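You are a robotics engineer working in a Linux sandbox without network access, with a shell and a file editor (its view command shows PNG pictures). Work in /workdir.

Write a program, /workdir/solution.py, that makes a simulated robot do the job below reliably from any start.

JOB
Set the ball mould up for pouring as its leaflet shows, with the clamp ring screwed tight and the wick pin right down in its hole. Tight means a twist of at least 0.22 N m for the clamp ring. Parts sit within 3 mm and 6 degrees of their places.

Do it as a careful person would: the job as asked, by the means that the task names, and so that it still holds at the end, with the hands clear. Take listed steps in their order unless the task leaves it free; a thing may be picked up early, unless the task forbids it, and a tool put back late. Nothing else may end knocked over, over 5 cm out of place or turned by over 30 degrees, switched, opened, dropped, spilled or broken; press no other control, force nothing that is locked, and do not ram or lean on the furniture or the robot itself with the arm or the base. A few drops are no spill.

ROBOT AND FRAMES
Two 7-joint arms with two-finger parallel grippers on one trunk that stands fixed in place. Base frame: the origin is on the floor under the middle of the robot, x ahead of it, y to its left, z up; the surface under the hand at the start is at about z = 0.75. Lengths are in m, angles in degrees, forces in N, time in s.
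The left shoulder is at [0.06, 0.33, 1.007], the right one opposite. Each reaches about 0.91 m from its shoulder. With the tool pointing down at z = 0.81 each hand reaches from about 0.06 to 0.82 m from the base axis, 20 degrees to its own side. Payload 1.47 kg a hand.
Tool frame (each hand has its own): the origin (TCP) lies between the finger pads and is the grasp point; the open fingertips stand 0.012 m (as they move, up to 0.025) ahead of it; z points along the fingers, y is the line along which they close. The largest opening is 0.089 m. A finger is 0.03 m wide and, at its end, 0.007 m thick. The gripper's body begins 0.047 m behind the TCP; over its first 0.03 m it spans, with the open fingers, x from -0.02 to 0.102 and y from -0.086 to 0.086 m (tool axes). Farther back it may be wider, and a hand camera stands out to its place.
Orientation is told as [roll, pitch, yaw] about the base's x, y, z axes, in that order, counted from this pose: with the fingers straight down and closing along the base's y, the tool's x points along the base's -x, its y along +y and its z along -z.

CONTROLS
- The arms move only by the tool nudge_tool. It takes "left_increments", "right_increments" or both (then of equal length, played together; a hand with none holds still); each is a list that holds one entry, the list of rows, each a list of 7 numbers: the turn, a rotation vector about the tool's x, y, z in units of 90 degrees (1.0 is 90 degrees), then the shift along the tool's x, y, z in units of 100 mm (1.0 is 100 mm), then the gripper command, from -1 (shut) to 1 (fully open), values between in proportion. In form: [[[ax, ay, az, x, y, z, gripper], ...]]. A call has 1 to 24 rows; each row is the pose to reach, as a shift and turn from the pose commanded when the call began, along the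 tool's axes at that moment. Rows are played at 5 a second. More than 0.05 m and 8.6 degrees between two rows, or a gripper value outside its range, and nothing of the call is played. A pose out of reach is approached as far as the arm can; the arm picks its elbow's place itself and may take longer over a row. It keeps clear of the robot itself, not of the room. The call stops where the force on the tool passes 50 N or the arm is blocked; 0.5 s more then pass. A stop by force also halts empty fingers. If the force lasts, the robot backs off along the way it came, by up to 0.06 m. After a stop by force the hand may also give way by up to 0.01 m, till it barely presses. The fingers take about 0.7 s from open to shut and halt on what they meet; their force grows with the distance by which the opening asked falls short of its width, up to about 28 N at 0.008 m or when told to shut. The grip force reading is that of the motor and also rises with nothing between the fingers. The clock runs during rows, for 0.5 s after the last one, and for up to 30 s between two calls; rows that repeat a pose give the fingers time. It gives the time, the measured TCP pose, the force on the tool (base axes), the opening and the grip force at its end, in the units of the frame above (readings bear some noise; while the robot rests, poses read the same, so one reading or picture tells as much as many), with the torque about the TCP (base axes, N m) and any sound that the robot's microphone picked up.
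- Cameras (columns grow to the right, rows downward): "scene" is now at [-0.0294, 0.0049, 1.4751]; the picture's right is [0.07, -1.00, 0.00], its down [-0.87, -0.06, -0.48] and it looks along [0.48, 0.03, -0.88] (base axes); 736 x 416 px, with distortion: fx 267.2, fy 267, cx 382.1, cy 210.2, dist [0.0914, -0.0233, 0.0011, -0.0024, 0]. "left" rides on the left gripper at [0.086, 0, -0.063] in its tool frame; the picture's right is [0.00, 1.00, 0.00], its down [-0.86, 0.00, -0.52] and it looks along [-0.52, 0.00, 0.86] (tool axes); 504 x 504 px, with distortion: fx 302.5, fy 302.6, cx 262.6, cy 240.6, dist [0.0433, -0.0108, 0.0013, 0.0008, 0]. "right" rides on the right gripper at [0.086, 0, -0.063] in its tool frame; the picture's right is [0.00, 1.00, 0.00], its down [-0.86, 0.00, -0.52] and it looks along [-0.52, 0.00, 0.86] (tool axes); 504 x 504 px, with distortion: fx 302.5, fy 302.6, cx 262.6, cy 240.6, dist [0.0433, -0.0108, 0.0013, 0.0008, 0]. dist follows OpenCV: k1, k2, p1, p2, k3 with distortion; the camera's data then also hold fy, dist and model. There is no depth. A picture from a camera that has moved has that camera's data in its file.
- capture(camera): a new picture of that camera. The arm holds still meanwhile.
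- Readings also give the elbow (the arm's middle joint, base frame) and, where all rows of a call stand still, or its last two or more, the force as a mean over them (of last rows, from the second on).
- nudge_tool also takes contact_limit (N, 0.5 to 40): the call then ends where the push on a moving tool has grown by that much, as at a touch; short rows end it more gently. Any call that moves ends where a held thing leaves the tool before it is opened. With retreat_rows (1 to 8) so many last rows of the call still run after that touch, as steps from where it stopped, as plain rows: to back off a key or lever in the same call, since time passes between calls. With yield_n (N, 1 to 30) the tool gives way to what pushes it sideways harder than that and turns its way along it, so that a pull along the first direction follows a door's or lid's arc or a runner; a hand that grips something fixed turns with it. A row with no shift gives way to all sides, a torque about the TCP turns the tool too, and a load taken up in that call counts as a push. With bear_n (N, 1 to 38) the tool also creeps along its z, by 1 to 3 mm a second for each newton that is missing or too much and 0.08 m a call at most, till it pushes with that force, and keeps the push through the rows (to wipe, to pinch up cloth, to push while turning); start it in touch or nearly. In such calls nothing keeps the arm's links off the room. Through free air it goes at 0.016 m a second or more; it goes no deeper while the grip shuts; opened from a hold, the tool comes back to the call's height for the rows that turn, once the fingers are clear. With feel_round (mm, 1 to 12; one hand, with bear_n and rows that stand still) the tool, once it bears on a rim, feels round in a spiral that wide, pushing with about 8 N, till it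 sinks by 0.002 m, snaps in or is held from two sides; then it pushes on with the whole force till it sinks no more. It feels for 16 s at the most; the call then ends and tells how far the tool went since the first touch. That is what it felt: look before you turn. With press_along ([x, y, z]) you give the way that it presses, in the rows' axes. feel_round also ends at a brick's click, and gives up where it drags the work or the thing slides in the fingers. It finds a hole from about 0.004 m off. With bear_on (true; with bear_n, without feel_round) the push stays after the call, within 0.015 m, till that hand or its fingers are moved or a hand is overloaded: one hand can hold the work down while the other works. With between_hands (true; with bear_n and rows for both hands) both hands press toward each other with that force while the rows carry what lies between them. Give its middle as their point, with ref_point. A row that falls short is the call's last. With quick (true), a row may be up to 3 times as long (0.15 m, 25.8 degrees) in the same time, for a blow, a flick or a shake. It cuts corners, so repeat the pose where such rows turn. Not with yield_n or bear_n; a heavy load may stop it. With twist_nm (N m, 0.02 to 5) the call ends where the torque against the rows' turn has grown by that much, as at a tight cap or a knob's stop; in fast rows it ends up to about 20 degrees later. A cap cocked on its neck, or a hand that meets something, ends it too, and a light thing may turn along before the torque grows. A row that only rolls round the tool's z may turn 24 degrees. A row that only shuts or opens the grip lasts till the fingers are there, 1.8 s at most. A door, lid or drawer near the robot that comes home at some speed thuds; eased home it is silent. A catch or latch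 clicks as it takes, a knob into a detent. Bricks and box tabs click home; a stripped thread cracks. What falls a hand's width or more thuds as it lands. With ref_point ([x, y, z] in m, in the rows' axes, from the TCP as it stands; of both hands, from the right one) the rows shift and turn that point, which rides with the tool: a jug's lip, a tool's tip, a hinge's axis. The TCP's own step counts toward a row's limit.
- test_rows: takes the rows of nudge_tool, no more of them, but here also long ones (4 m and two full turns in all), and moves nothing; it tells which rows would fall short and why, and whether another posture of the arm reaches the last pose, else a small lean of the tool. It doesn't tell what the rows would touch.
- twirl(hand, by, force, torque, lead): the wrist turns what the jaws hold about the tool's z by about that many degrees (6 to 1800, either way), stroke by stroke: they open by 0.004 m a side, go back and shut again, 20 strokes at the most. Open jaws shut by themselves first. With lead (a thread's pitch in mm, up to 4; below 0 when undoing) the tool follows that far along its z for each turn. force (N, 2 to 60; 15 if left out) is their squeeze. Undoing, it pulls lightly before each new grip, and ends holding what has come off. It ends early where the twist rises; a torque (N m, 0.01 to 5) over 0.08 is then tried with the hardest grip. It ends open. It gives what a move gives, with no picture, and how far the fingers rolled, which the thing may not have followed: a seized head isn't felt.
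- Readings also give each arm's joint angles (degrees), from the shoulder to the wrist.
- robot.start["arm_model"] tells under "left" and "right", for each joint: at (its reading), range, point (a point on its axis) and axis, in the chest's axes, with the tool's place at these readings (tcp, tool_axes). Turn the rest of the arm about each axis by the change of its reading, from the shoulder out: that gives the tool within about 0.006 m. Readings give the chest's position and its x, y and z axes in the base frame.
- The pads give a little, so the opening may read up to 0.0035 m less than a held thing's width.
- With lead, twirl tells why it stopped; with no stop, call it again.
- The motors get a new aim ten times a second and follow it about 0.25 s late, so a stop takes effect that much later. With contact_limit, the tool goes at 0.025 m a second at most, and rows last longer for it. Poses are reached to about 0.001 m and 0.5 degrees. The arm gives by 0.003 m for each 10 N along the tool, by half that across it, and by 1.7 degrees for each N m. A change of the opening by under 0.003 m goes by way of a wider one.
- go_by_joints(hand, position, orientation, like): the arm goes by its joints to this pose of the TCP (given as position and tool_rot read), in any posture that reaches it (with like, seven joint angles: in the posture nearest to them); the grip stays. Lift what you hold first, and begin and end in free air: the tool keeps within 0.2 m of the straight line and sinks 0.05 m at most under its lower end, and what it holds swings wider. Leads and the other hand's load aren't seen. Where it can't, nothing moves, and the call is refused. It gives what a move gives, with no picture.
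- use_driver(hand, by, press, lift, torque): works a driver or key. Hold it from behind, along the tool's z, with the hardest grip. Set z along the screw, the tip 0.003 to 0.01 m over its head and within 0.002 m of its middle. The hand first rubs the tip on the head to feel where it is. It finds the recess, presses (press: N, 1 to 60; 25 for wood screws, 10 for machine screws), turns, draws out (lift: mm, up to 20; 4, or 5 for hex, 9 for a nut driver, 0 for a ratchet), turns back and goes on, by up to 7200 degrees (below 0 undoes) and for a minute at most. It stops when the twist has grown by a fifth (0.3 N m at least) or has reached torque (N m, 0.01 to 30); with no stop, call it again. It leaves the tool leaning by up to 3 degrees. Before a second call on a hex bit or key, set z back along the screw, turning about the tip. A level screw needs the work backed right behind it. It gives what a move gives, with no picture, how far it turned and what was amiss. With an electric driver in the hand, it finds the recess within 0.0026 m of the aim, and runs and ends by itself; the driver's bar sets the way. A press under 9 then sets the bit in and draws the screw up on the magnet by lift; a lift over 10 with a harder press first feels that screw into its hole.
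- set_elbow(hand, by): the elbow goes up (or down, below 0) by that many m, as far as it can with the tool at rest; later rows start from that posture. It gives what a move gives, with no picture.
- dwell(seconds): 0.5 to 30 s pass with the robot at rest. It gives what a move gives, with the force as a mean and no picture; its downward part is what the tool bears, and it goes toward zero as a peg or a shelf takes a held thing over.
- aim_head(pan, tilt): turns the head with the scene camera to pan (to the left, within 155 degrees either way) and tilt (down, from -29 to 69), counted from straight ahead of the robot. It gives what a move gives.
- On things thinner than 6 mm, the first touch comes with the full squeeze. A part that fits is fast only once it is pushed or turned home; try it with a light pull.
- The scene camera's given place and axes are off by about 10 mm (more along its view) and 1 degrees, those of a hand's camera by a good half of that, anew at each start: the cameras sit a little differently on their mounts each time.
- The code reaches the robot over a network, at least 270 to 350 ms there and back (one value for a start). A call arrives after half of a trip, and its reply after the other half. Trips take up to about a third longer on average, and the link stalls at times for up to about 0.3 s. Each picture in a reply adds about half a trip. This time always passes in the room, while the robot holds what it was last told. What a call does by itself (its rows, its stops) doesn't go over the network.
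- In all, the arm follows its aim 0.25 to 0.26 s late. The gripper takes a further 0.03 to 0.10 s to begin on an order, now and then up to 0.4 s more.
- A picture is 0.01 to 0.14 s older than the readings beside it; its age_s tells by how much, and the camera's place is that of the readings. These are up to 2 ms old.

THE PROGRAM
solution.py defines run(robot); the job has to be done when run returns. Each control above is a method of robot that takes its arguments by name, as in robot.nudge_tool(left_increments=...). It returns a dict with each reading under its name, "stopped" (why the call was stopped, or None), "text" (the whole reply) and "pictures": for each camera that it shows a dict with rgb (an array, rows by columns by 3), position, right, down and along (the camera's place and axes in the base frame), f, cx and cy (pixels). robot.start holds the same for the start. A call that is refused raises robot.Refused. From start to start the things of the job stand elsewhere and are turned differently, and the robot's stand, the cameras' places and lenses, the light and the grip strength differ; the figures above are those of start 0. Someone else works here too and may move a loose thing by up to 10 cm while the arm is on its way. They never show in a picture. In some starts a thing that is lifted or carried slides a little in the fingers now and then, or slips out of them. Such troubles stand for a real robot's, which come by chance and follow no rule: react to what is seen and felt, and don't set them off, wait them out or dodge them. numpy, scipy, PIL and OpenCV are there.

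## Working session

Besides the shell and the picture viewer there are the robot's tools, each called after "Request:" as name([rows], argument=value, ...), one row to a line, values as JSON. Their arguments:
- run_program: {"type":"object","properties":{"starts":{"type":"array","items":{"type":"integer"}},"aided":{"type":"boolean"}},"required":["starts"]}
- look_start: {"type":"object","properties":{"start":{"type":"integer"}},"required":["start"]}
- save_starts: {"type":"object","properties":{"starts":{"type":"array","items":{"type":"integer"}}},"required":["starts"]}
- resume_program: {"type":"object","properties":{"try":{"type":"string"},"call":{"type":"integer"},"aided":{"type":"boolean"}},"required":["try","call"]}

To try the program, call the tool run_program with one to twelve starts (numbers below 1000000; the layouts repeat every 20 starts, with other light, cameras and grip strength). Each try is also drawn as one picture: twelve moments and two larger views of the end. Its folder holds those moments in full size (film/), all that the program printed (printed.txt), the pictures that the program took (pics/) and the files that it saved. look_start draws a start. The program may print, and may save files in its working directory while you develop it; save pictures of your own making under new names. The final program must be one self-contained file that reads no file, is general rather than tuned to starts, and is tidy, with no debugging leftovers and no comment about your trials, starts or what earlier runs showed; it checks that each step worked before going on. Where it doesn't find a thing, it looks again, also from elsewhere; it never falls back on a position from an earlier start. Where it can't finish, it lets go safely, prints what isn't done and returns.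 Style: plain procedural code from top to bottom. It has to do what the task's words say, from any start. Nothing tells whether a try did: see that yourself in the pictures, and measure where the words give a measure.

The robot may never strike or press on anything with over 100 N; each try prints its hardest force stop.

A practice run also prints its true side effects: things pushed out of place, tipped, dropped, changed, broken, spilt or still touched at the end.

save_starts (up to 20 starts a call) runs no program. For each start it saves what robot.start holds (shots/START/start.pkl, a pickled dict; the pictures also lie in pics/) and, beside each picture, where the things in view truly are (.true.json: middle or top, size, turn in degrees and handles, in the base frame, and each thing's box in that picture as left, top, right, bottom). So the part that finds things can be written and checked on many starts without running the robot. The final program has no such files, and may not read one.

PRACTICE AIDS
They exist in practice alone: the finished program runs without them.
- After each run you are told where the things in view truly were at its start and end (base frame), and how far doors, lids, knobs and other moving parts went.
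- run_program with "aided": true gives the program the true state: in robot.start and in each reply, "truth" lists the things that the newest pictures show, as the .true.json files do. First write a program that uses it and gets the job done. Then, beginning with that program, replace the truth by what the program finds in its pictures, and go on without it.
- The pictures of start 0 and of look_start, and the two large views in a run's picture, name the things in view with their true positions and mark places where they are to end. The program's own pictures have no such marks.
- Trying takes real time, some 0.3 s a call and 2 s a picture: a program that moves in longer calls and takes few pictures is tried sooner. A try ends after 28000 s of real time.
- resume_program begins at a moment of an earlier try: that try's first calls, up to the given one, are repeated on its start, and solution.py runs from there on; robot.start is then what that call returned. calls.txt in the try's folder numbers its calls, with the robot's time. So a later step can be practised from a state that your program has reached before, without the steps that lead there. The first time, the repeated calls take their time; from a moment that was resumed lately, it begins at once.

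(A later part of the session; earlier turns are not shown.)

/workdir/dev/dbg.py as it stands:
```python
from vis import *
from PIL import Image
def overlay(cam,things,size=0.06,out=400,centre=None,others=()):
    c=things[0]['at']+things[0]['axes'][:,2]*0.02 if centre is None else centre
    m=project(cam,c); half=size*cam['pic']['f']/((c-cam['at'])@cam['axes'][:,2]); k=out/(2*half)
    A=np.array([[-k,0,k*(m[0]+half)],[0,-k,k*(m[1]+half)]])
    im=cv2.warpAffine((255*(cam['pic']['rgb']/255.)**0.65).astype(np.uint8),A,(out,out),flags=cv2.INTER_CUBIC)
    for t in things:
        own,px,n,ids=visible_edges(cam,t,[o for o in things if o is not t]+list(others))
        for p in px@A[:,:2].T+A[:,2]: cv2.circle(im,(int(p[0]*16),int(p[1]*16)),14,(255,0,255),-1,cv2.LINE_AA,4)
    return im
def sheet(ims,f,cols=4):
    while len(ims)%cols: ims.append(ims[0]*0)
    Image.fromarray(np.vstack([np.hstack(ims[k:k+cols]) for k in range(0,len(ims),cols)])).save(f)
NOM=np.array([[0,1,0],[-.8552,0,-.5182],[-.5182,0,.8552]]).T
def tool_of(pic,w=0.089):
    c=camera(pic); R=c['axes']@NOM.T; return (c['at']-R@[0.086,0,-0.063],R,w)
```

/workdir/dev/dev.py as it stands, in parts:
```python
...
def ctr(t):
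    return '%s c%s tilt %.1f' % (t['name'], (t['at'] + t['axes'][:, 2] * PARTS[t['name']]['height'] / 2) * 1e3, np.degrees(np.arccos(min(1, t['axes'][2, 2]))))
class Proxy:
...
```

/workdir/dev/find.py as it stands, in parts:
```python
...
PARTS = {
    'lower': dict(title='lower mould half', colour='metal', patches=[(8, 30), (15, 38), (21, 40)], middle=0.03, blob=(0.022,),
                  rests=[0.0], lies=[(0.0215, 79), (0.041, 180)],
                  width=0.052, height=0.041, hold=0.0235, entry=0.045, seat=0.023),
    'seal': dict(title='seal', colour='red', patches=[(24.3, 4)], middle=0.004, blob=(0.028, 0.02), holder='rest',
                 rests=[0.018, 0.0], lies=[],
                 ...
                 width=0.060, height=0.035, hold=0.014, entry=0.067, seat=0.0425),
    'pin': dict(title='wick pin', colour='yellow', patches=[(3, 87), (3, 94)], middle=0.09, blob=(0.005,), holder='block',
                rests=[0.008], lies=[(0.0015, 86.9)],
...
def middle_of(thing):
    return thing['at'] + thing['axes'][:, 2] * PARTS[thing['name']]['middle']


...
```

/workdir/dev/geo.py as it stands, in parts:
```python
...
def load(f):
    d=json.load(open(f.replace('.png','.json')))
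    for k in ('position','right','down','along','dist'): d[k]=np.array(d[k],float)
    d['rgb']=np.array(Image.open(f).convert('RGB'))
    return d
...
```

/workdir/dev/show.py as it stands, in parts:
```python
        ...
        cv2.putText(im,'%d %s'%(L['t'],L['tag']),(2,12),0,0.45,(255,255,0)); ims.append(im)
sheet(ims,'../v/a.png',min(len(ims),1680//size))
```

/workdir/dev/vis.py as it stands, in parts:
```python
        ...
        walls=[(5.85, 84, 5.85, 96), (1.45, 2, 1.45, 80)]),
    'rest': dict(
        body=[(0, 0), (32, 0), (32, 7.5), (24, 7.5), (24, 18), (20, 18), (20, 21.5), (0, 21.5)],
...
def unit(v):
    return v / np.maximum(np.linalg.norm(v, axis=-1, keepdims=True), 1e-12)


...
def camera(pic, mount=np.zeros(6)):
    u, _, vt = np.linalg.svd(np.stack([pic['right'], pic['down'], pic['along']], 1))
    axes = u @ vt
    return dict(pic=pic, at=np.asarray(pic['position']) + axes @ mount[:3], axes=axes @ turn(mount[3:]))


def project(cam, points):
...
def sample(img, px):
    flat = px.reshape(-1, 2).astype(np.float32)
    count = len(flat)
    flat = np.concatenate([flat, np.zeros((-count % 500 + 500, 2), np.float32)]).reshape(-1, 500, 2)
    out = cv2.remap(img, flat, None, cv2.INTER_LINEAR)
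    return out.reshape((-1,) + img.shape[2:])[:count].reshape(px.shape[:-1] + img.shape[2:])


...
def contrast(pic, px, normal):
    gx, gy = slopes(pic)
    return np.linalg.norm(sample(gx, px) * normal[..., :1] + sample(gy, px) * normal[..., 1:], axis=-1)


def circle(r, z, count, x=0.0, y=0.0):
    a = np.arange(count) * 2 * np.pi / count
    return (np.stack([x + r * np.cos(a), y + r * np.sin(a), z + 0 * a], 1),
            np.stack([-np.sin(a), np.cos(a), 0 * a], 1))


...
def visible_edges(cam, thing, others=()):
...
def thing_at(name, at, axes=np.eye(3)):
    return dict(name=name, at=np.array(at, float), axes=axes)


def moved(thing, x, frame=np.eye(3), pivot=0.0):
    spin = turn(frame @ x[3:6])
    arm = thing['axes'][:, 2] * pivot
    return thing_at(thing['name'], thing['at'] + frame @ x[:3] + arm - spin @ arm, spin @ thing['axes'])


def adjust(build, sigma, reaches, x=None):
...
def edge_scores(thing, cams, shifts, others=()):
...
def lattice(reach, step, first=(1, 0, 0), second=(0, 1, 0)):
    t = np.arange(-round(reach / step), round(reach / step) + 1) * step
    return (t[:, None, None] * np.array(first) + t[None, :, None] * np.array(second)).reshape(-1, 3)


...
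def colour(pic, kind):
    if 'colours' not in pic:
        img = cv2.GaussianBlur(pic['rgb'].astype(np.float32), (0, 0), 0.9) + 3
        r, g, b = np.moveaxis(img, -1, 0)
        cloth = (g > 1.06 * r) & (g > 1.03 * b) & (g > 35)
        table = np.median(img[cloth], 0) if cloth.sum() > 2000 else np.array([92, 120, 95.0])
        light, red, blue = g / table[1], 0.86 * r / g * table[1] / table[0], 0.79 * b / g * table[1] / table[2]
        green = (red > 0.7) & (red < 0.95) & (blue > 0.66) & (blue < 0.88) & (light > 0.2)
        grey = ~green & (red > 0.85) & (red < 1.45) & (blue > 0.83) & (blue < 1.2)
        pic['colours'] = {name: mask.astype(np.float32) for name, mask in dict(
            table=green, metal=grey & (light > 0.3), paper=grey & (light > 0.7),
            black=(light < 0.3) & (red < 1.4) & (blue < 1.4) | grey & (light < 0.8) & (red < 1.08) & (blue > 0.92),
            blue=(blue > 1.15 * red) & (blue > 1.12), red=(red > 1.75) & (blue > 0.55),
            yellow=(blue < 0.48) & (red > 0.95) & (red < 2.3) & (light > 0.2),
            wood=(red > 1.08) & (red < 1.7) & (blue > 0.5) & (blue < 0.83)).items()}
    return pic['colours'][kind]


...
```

```bash
cd /workdir/dev; cat > p1.py <<'E'
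import sys,pickle
from dbg import *
ims=[]
for run in sys.argv[1:]:
    d=pickle.load(open(f'../runs/{run}/log.pkl','rb'))
    for L in [L for L in d['log'] if L['load'] and L['load']['name']=='pin'][:3]:
        im=(255*(L['pic']['rgb']/255.)**0.7).astype(np.uint8)[::-1,::-1]
        im=cv2.resize(im[130:350,205:275],None,fx=2.4,fy=2.4,interpolation=cv2.INTER_CUBIC).copy()
        cv2.putText(im,'%s %d'%(run[9:],L['t']),(2,12),0,0.45,(255,255,0)); ims.append(im)
sheet(ims,'../v/a.png',min(len(ims),10))
E
python3 p1.py 009_start1 009_start6 009_start4; grep -A14 "FIT pin" ../runs/009_start{4,10}/trace.txt | cut -c29-230
```

```text
:450 #200 FIT pin
-450 #200   grasp left [ 0.   0.  -5.3] [0.  0.  1.3]
-455 #203   settle pin c[520.    3.4 807. ] tilt 0.6 0.93 TRUE [521.   4. 807.] [0.758, 0.856] tilt 1
-463 #208   settle pin c[520.3   3.2 807. ] tilt 0.8 0.89 TRUE [521.   4. 807.] [0.758, 0.856] tilt 1
-470 #213   settle pin c[520.2   3.1 807. ] tilt 1.0 0.72 TRUE [521.   4. 807.] [0.758, 0.856] tilt 1
-473 #216   look held pin c[520.2   3.1 807. ] tilt 1.0 w 11.30 28.00 TRUE [521.   4. 807.] [0.758, 0.856] tilt 1
-473 #216   check pin c[520.2   3.2 806.9] tilt 1.0 0.67 pin c[526.7   2.6 798.8] tilt 12.8 0.71
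-480 #219   look held pin c[459.7 108.4 916.3] tilt 0.2 w 11.30 27.60 TRUE [461. 109. 917.] [0.868, 0.966] tilt 1
-480 #219   check pin c[459.8 108.4 916.4] tilt 0.2 0.83 pin c[464.  108.5 915.5] tilt 3.4 0.95
-486 #224    nudge_tool  left [460.9 110.6 903.2] [0.6, 4.1, 1.4] F [0.5, -0.4, 1.2] T [-0.02, -0.04, -0.04] w 11.30 27.40 | stopped in row 19 (left hand): the force on the tool changed by as much as wa
-491 #225    nudge_tool feel left [465.7 112.2 883.1] [-1.3, 4.4, 1.4] F [0.5, -0.5, 0.1] T [0.04, -0.03, 0.03] w 11.30 28.10 | stopped in row 4 (left hand): it sank and bears again, or is held from two
-503 #226   look held pin c[465.3 109.6 823.1] tilt 2.0 w 11.30 28.10 TRUE [462. 111. 826.] [0.777, 0.875] tilt 3
-515 #233   measure pin c[460.2 109.3 827.3] tilt 0.1 h 28.32 0.23 TRUE [459. 112. 826.] [0.777, 0.875] tilt 3
-515 #233   done TRUE [459. 112. 826.] [0.777, 0.875] tilt 3

t:453 #206 FIT pin
t-453 #206   grasp left [  0.    0.  -22.9] [ 0.   0.  -7.5]
t-459 #209   settle pin c[ 415.6 -141.8  807. ] tilt 1.0 0.93 TRUE [ 416. -141.  807.] [0.758, 0.856] tilt 1
t-465 #213   settle pin c[ 415.8 -142.1  807. ] tilt 1.0 0.89 TRUE [ 416. -141.  807.] [0.758, 0.856] tilt 1
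t-472 #218   settle pin c[ 416.1 -142.1  807. ] tilt 1.1 0.92 TRUE [ 416. -141.  807.] [0.758, 0.856] tilt 1
t-479 #224   look held pin c[ 416.4 -141.5  807. ] tilt 1.1 w 11.80 27.60 TRUE [ 416. -141.  807.] [0.758, 0.856] tilt 2
t-479 #224   check pin c[ 416.4 -141.7  807. ] tilt 1.1 0.68 pin c[ 420.  -143.   813.6] tilt 14.2 0.93
t-485 #227   look held pin c[540.6 -87.7 927.4] tilt 3.6 w 11.80 27.10 TRUE [535. -86. 922.] [0.873, 0.971] tilt 10
t-485 #227   check pin c[540.5 -87.9 927.4] tilt 3.6 0.83 pin c[539.4 -87.8 916.6] tilt 8.6 0.81
t-498 #234    nudge_tool feel left [573.9 -73.5 883.9] [-0.2, 13.2, -8.0] F [-0.6, -0.1, 0.6] T [0.03, 0.0, -0.01] w 11.60 27.90 | stopped in row 4 (left hand): it sank and bears again, or is held from 
t-501 #235   look held pin c[565.6 -74.1 830. ] tilt 1.3 w 11.60 27.90 TRUE [547. -70. 830.] [0.785, 0.875] tilt 32
t-503 #237   look held pin c[568.7 -73.9 849.1] tilt 1.2 w 11.60 28.00 TRUE [550. -70. 849.] [0.804, 0.894] tilt 32
t-503 #237   check pin c[568.7 -73.7 849. ] tilt 1.2 0.37 pin c[542.7 -70.2 844.1] tilt 16.8 0.71
t-512 #242    nudge_tool  left [596.1 -72.8 902.7] [0.2, -3.1, -7.6] F [0.3, 0.4, -0.1] T [-0.01, -0.01, 0.0] w 11.60 27.70 | stopped in row 20 (left hand): the force on the tool changed by as much as w
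t-517 #243    nudge_tool feel left [595.3 -70.3 901.4] [-0.3, -3.8, -6.7] F [-0.1, -0.5, 7.9] T [-0.07, 0.07, 0.01] w 11.60 27.90 | None []
```

View /workdir/v/a.png

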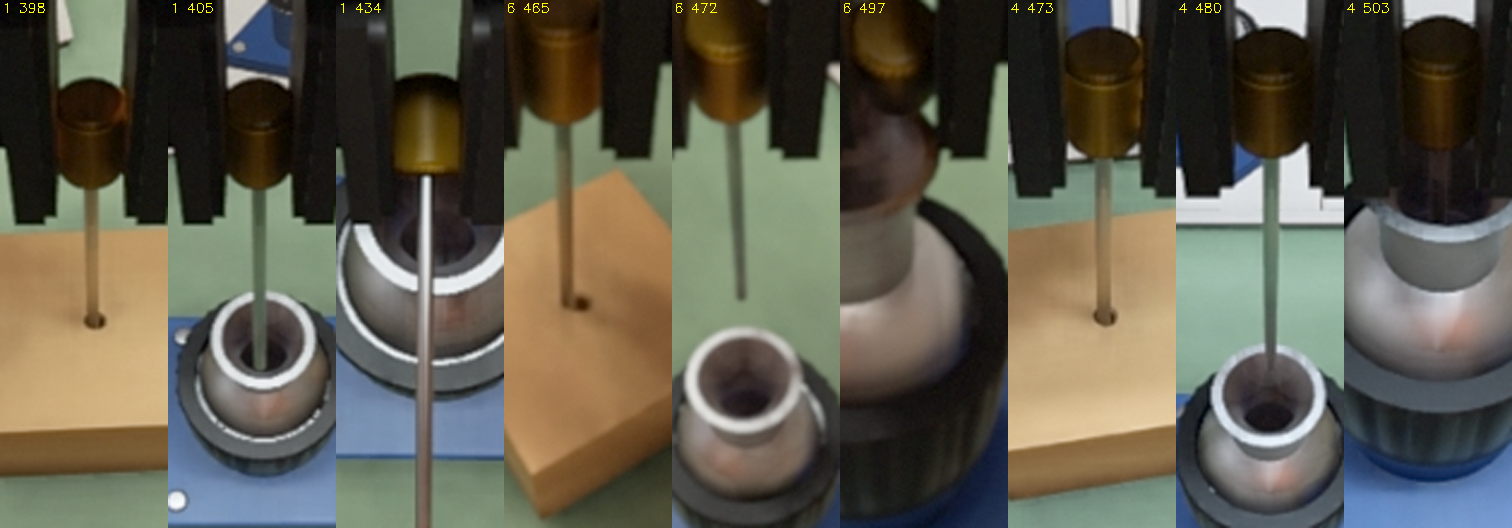

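```bash
cd /workdir/dev; python3 - <<'E'
s=open('vis.py').read()
s=s.replace("""    'rest': dict(""","""    'head': dict(
        body=[(0, 82), (6, 82), (6, 98), (0, 98)],
        rims=[(5.8, 96.9), (5.8, 82.7)],
        walls=[(5.85, 84, 5.85, 96)]),
    'rest': dict(""").replace("(red < 2.3) & (light > 0.2),","(red < 2.5) & (light > 0.08),")
open('vis.py','w').write(s)
E
cat > hand.py <<'E'


def fit_in_hand(cam, thing, frame, pivot, others=()):
    """Fits a held thing that may have slid between the pads or turned about their axis."""
    shifts = lattice(0.008 if thing['name'] == 'head' else 0.012, 0.001, frame[:, 0], frame[:, 2])
    penalty = 0.01 * np.linalg.norm(shifts, axis=1) * 1000 * (thing['name'] == 'head')
    best, start = -np.inf, thing
    for tilt in np.radians(np.arange(-30, 31, 3)):
        tilted = moved(thing, np.array([0, 0, 0, 0, tilt, 0]), frame, pivot)
        scores = edge_scores(tilted, [cam], shifts, others) - penalty
        if scores.max() > best:
            best, start = scores.max(), thing_at(thing['name'], tilted['at'] + shifts[scores.argmax()], tilted['axes'])
    fits = []
    for guess, sigma in ((thing, (0.0003, 0.0002, 0.0003, 0.001, 0.002, 0)), (start, (0.002, 0.0003, 0.002, 0.002, 0.05, 0))):
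        x, support = adjust(lambda x: [(cam, moved(guess, x, frame, pivot), others)], sigma, (2.5, 1.5, 1.0))
        fits.append((moved(guess, x, frame, pivot), support))
    return fits[int(fits[1][1] > fits[0][1] + 0.08)]


def aim_pin(cam, pin, frame):
    """Turns a held pin about its head until its tip lies where the shaft ends in the picture."""
    pivot, side = PARTS['pin']['middle'], frame[:, 1]
    head = middle_of(pin)
    ray = unit(head - cam['at'])
    angles = np.radians(np.arange(14, 110, 0.25))[:, None]
    ways = np.cos(angles) * ray + np.sin(angles) * unit(np.cross(side, ray))
    best, way = -np.inf, None
    for lean in np.radians(np.arange(-3, 3.1, 0.3)):
        tips = head + pivot * unit(ways + side * lean)
        px = project(cam, tips)
        normal = unit(project(cam, tips + side * 0.001) - px)
        offsets = np.array([-3.2, -2.4, -1.6, 1.6, 2.4, 3.2])[:, None, None]
        edge = contrast(cam['pic'], px + normal * offsets, normal)
        edge = edge[:3].max(0) + edge[3:].max(0)
        gain = np.cumsum((edge / (edge + 12) - 0.45) * np.linalg.norm(np.gradient(px, axis=0), axis=1))
        if gain.max() > best:
            best, way = gain.max(), unit(tips[gain.argmax()] - head)
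    spin = Rot.align_vectors([-way], [pin['axes'][:, 2]])[0].as_matrix()
    return thing_at('pin', head + way * pivot, spin @ pin['axes'])
E
cat > p2.py <<'E'
import sys,pickle
from dbg import *
exec(open('find.py').read()); exec(open('hand.py').read())
np.set_printoptions(suppress=True,linewidth=170,precision=1)
ims=[]
for run in sys.argv[1:]:
    d=pickle.load(open(f'../runs/{run}/log.pkl','rb'))
    Ls=[L for L in d['log'] if L['load'] and L['load']['name']=='pin']
    for L in Ls[:4]:
        cam=camera(L['pic'],L['mount']); at,frame,w=L['pic']['tool']; ld=Ls[0]['load']
        t=thing_at('head',at+frame@ld['at'],frame@ld['axes'])
        h,sup=fit_in_hand(cam,t,frame,0.09); h['name']='pin'
        p=aim_pin(cam,h,frame)
        tr=[x for x in L['truth'] or [] if x['name']=='wick pin']
        desc=lambda t:'c%s tilt %.1f'%((t['at']+t['axes'][:,2]*0.049)*1e3,np.degrees(np.arccos(t['axes'][2,2])))
        print(run,int(L['t']),'head',desc(h),round(sup,2),(h['at']+h['axes'][:,2]*.09-t['at']-t['axes'][:,2]*.09)@frame*1e3,'tip',desc(p),'TRUE',tr and (np.array(tr[0]['centre'])*1e3,tr[0]['tilt']))
        im=(255*(L['pic']['rgb']/255.)**0.7).astype(np.uint8)
        c=project(cam,middle_of(t)); k=2.4
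        A=np.array([[-k,0,k*(c[0]+35)],[0,-k,k*(c[1]+35)]]); im=cv2.warpAffine(im,A,(168,440),flags=cv2.INTER_CUBIC)
        h['name']='head'
        for q in visible_edges(cam,h)[1]@A[:,:2].T+A[:,2]: cv2.circle(im,(int(q[0]*16),int(q[1]*16)),12,(255,0,255),-1,cv2.LINE_AA,4)
        q=project(cam,p['at'])@A[:,:2].T+A[:,2]; cv2.line(im,(int(q[0])+10,int(q[1])),(int(q[0])+30,int(q[1])),(255,0,0))
        cv2.putText(im,'%s %d'%(run[9:],L['t']),(2,12),0,0.45,(255,255,0)); ims.append(im)
sheet(ims,'../v/a.png',min(len(ims),10))
E
python3 p2.py 009_start1 009_start6 009_start4 009_start10
```

```text
009_start1 398 head c[ 599.4 -191.7  807.1] tilt 1.3 0.81 [-0.1 -0.  -0.1] tip c[ 604.5 -193.1  807.5] tilt 8.1 TRUE (array([ 600., -192.,  807.]), 1)Traceback (most recent call last):
  File "/workdir/dev/p2.py", line 18, in <module>
    c=project(cam,middle_of(t)); k=2.4
                  ~~~~~~~~~^^^
  File "<string>", line 156, in middle_of
KeyError: 'head'
```

View /workdir/v/a.png

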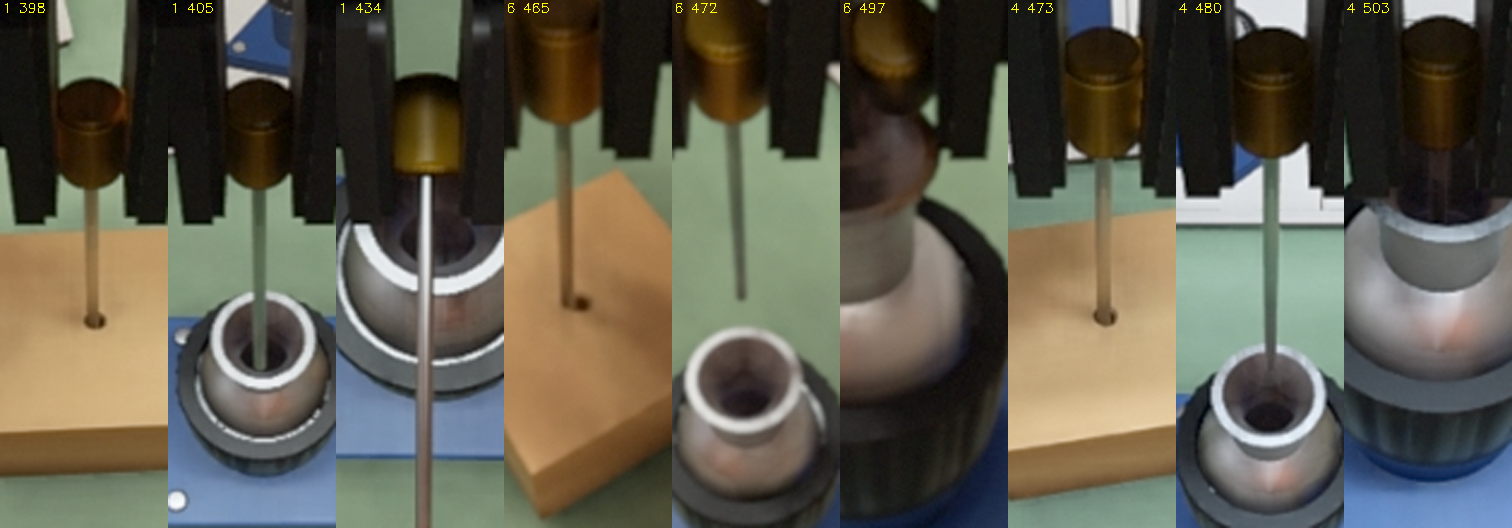

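```bash
cd /workdir/dev; sed -i 's/c=project(cam,middle_of(t))/c=project(cam,middle_of(h))/' p2.py; python3 p2.py 009_start1 009_start6 009_start4 009_start10
```

```text
009_start1 398 head c[ 599.4 -191.7  807.1] tilt 1.3 0.81 [-0.1 -0.  -0.1] tip c[ 604.5 -193.1  807.5] tilt 8.1 TRUE (array([ 600., -192.,  807.]), 1)
009_start1 405 head c[558.4 -39.8 913.4] tilt 4.1 0.84 [ 0.3 -0.1 -0.5] tip c[548.5 -39.8 915.4] tilt 18.2 TRUE (array([556., -40., 913.]), 9)
009_start1 434 head c[539.4 -38.4 843.1] tilt 50.5 0.64 [ 0.5 -0.  -4.9] tip c[531.4 -37.8 858.8] tilt 75.4 TRUE (array([532., -38., 854.]), 77)
009_start1 437 head c[532.6 -42.6 923.1] tilt 49.9 0.64 [ 1.4 -0.  -6.2] tip c[524.6 -41.7 937.9] tilt 73.5 TRUE (array([526., -42., 933.]), 76)
009_start6 465 head c[ 581.9 -110.6  806.9] tilt 1.4 0.71 [-0.  0. -0.] tip c[ 587.6 -109.7  807.3] tilt 8.0 TRUE (array([ 582., -109.,  807.]), 1)
009_start6 472 head c[659.6  -2.  916.9] tilt 14.0 0.83 [-0.5  0.   0.9] tip c[656.4  -0.6 916.2] tilt 9.7 TRUE (array([657.,  -1., 917.]), 11)
009_start6 497 head c[679.9 -10.  828.9] tilt 30.7 0.86 [-0.   0.   0.2] tip c[670.1 -10.  824.7] tilt 15.9 TRUE (array([680.,  -9., 830.]), 32)
009_start4 473 head c[520.    3.2 806.9] tilt 1.2 0.64 [-0.2 -0.  -0.2] tip c[525.5   3.  807.3] tilt 8.4 TRUE (array([521.,   4., 807.]), 1)
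009_start4 480 head c[460.2 108.2 916.9] tilt 0.6 0.86 [-0.2 -0.  -0.2] tip c[443.5 106.6 920.5] tilt 24.2 TRUE (array([461., 109., 917.]), 1)
009_start4 503 head c[469.2 109.5 827.2] tilt 7.9 0.52 [ 0.2 -0.1 -2.7] tip c[478.6 109.8 829.6] tilt 21.3 TRUE (array([462., 111., 826.]), 3)
009_start10 479 head c[ 419.1 -142.5  808.3] tilt 6.1 1.0 [ 0.9 -0.  -1.1] tip c[ 420.4 -143.   808.4] tilt 8.0 TRUE (array([ 416., -141.,  807.]), 2)
009_start10 485 head c[538.4 -87.6 921.9] tilt 5.1 0.83 [ 0.5 -0.  -0.6] tip c[521.9 -84.3 927.2] tilt 29.9 TRUE (array([535., -86., 922.]), 10)
009_start10 500 head c[541.5 -70.4 838.4] tilt 36.4 0.6 [ 5.1  0.1 -6. ] tip c[542.8 -70.4 837.5] tilt 34.1 TRUE (array([547., -70., 830.]), 32)
009_start10 502 head c[565.9 -73.7 847.5] tilt 4.5 0.7 [ 4.  -0.1 -4. ] tip c[544.7 -70.5 855.6] tilt 36.9 TRUE (array([550., -70., 849.]), 32)
```

View /workdir/v/a.png

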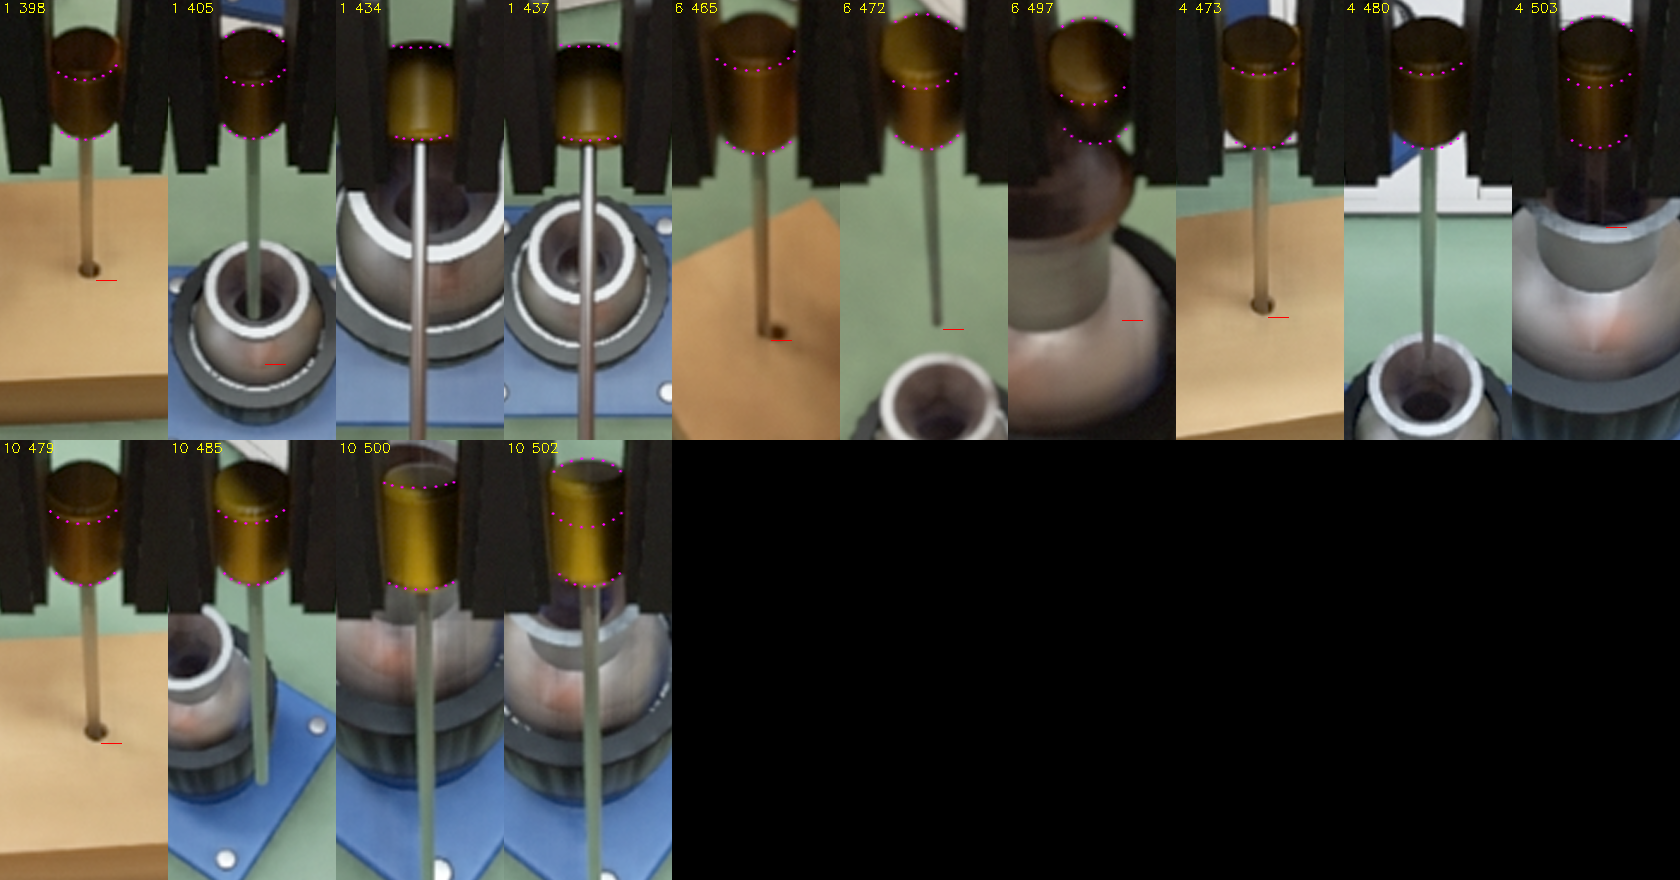

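```bash
cd /workdir/dev; python3 - <<'E'
s=open('hand.py').read()
a=s.index("        offsets = np.array"); b=s.index("        if gain.max()")
s=s[:a]+'''        strip = sample(img, px + normal * np.array([-7, -5, -1.3, 0, 1.3, 5, 7])[:, None, None])
        inner = np.minimum(*(np.linalg.norm(strip[2:5] - strip[k], axis=-1).mean(0) for k in (1, 5)))
        outer = np.linalg.norm(strip[[0, 6]] - strip[[1, 5]], axis=-1).mean(0)
        bar = np.maximum(inner - 1.5 * outer, 0)
        gain = np.cumsum((bar / (bar + 0.1) - 0.35) * np.linalg.norm(np.gradient(px, axis=0), axis=1))
'''+s[b:]
s=s.replace("    best, way = -np.inf, None\n","    img = np.log(cv2.GaussianBlur(cam['pic']['rgb'].astype(np.float32), (0, 0), 0.7) + 25)\n    best, way = -np.inf, None\n")
open('hand.py','w').write(s)
E
python3 p2.py 009_start1 009_start6 009_start4 009_start10 | sed 's/head.*tip/tip/'
```

```text
009_start1 398 tip c[ 604.7 -193.2  807.5] tilt 8.3 TRUE (array([ 600., -192.,  807.]), 1)
009_start1 405 tip c[555.3 -39.6 913.7] tilt 8.5 TRUE (array([556., -40., 913.]), 9)
009_start1 434 tip c[531.4 -37.8 858.7] tilt 75.2 TRUE (array([532., -38., 854.]), 77)
009_start1 437 tip c[524.6 -41.7 937.9] tilt 73.5 TRUE (array([526., -42., 933.]), 76)
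009_start6 465 tip c[ 587.6 -109.7  807.3] tilt 8.0 TRUE (array([ 582., -109.,  807.]), 1)
009_start6 472 tip c[656.6  -0.6 916.3] tilt 9.9 TRUE (array([657.,  -1., 917.]), 11)
009_start6 497 tip c[680.4  -6.1 829.3] tilt 31.6 TRUE (array([680.,  -9., 830.]), 32)
009_start4 473 tip c[527.9   2.7 807.8] tilt 11.9 TRUE (array([521.,   4., 807.]), 1)
009_start4 480 tip c[462.3 108.6 916.9] tilt 2.9 TRUE (array([461., 109., 917.]), 1)
009_start4 503 tip c[480.6 108.8 830.4] tilt 24.5 TRUE (array([462., 111., 826.]), 3)
009_start10 479 tip c[ 422.9 -143.8  808.9] tilt 11.7 TRUE (array([ 416., -141.,  807.]), 2)
009_start10 485 tip c[539.8 -89.1 921.8] tilt 3.6 TRUE (array([535., -86., 922.]), 10)
009_start10 500 tip c[546.4 -70.8 835.3] tilt 28.1 TRUE (array([547., -70., 830.]), 32)
009_start10 502 tip c[548.3 -70.7 853.2] tilt 30.9 TRUE (array([550., -70., 849.]), 32)
```

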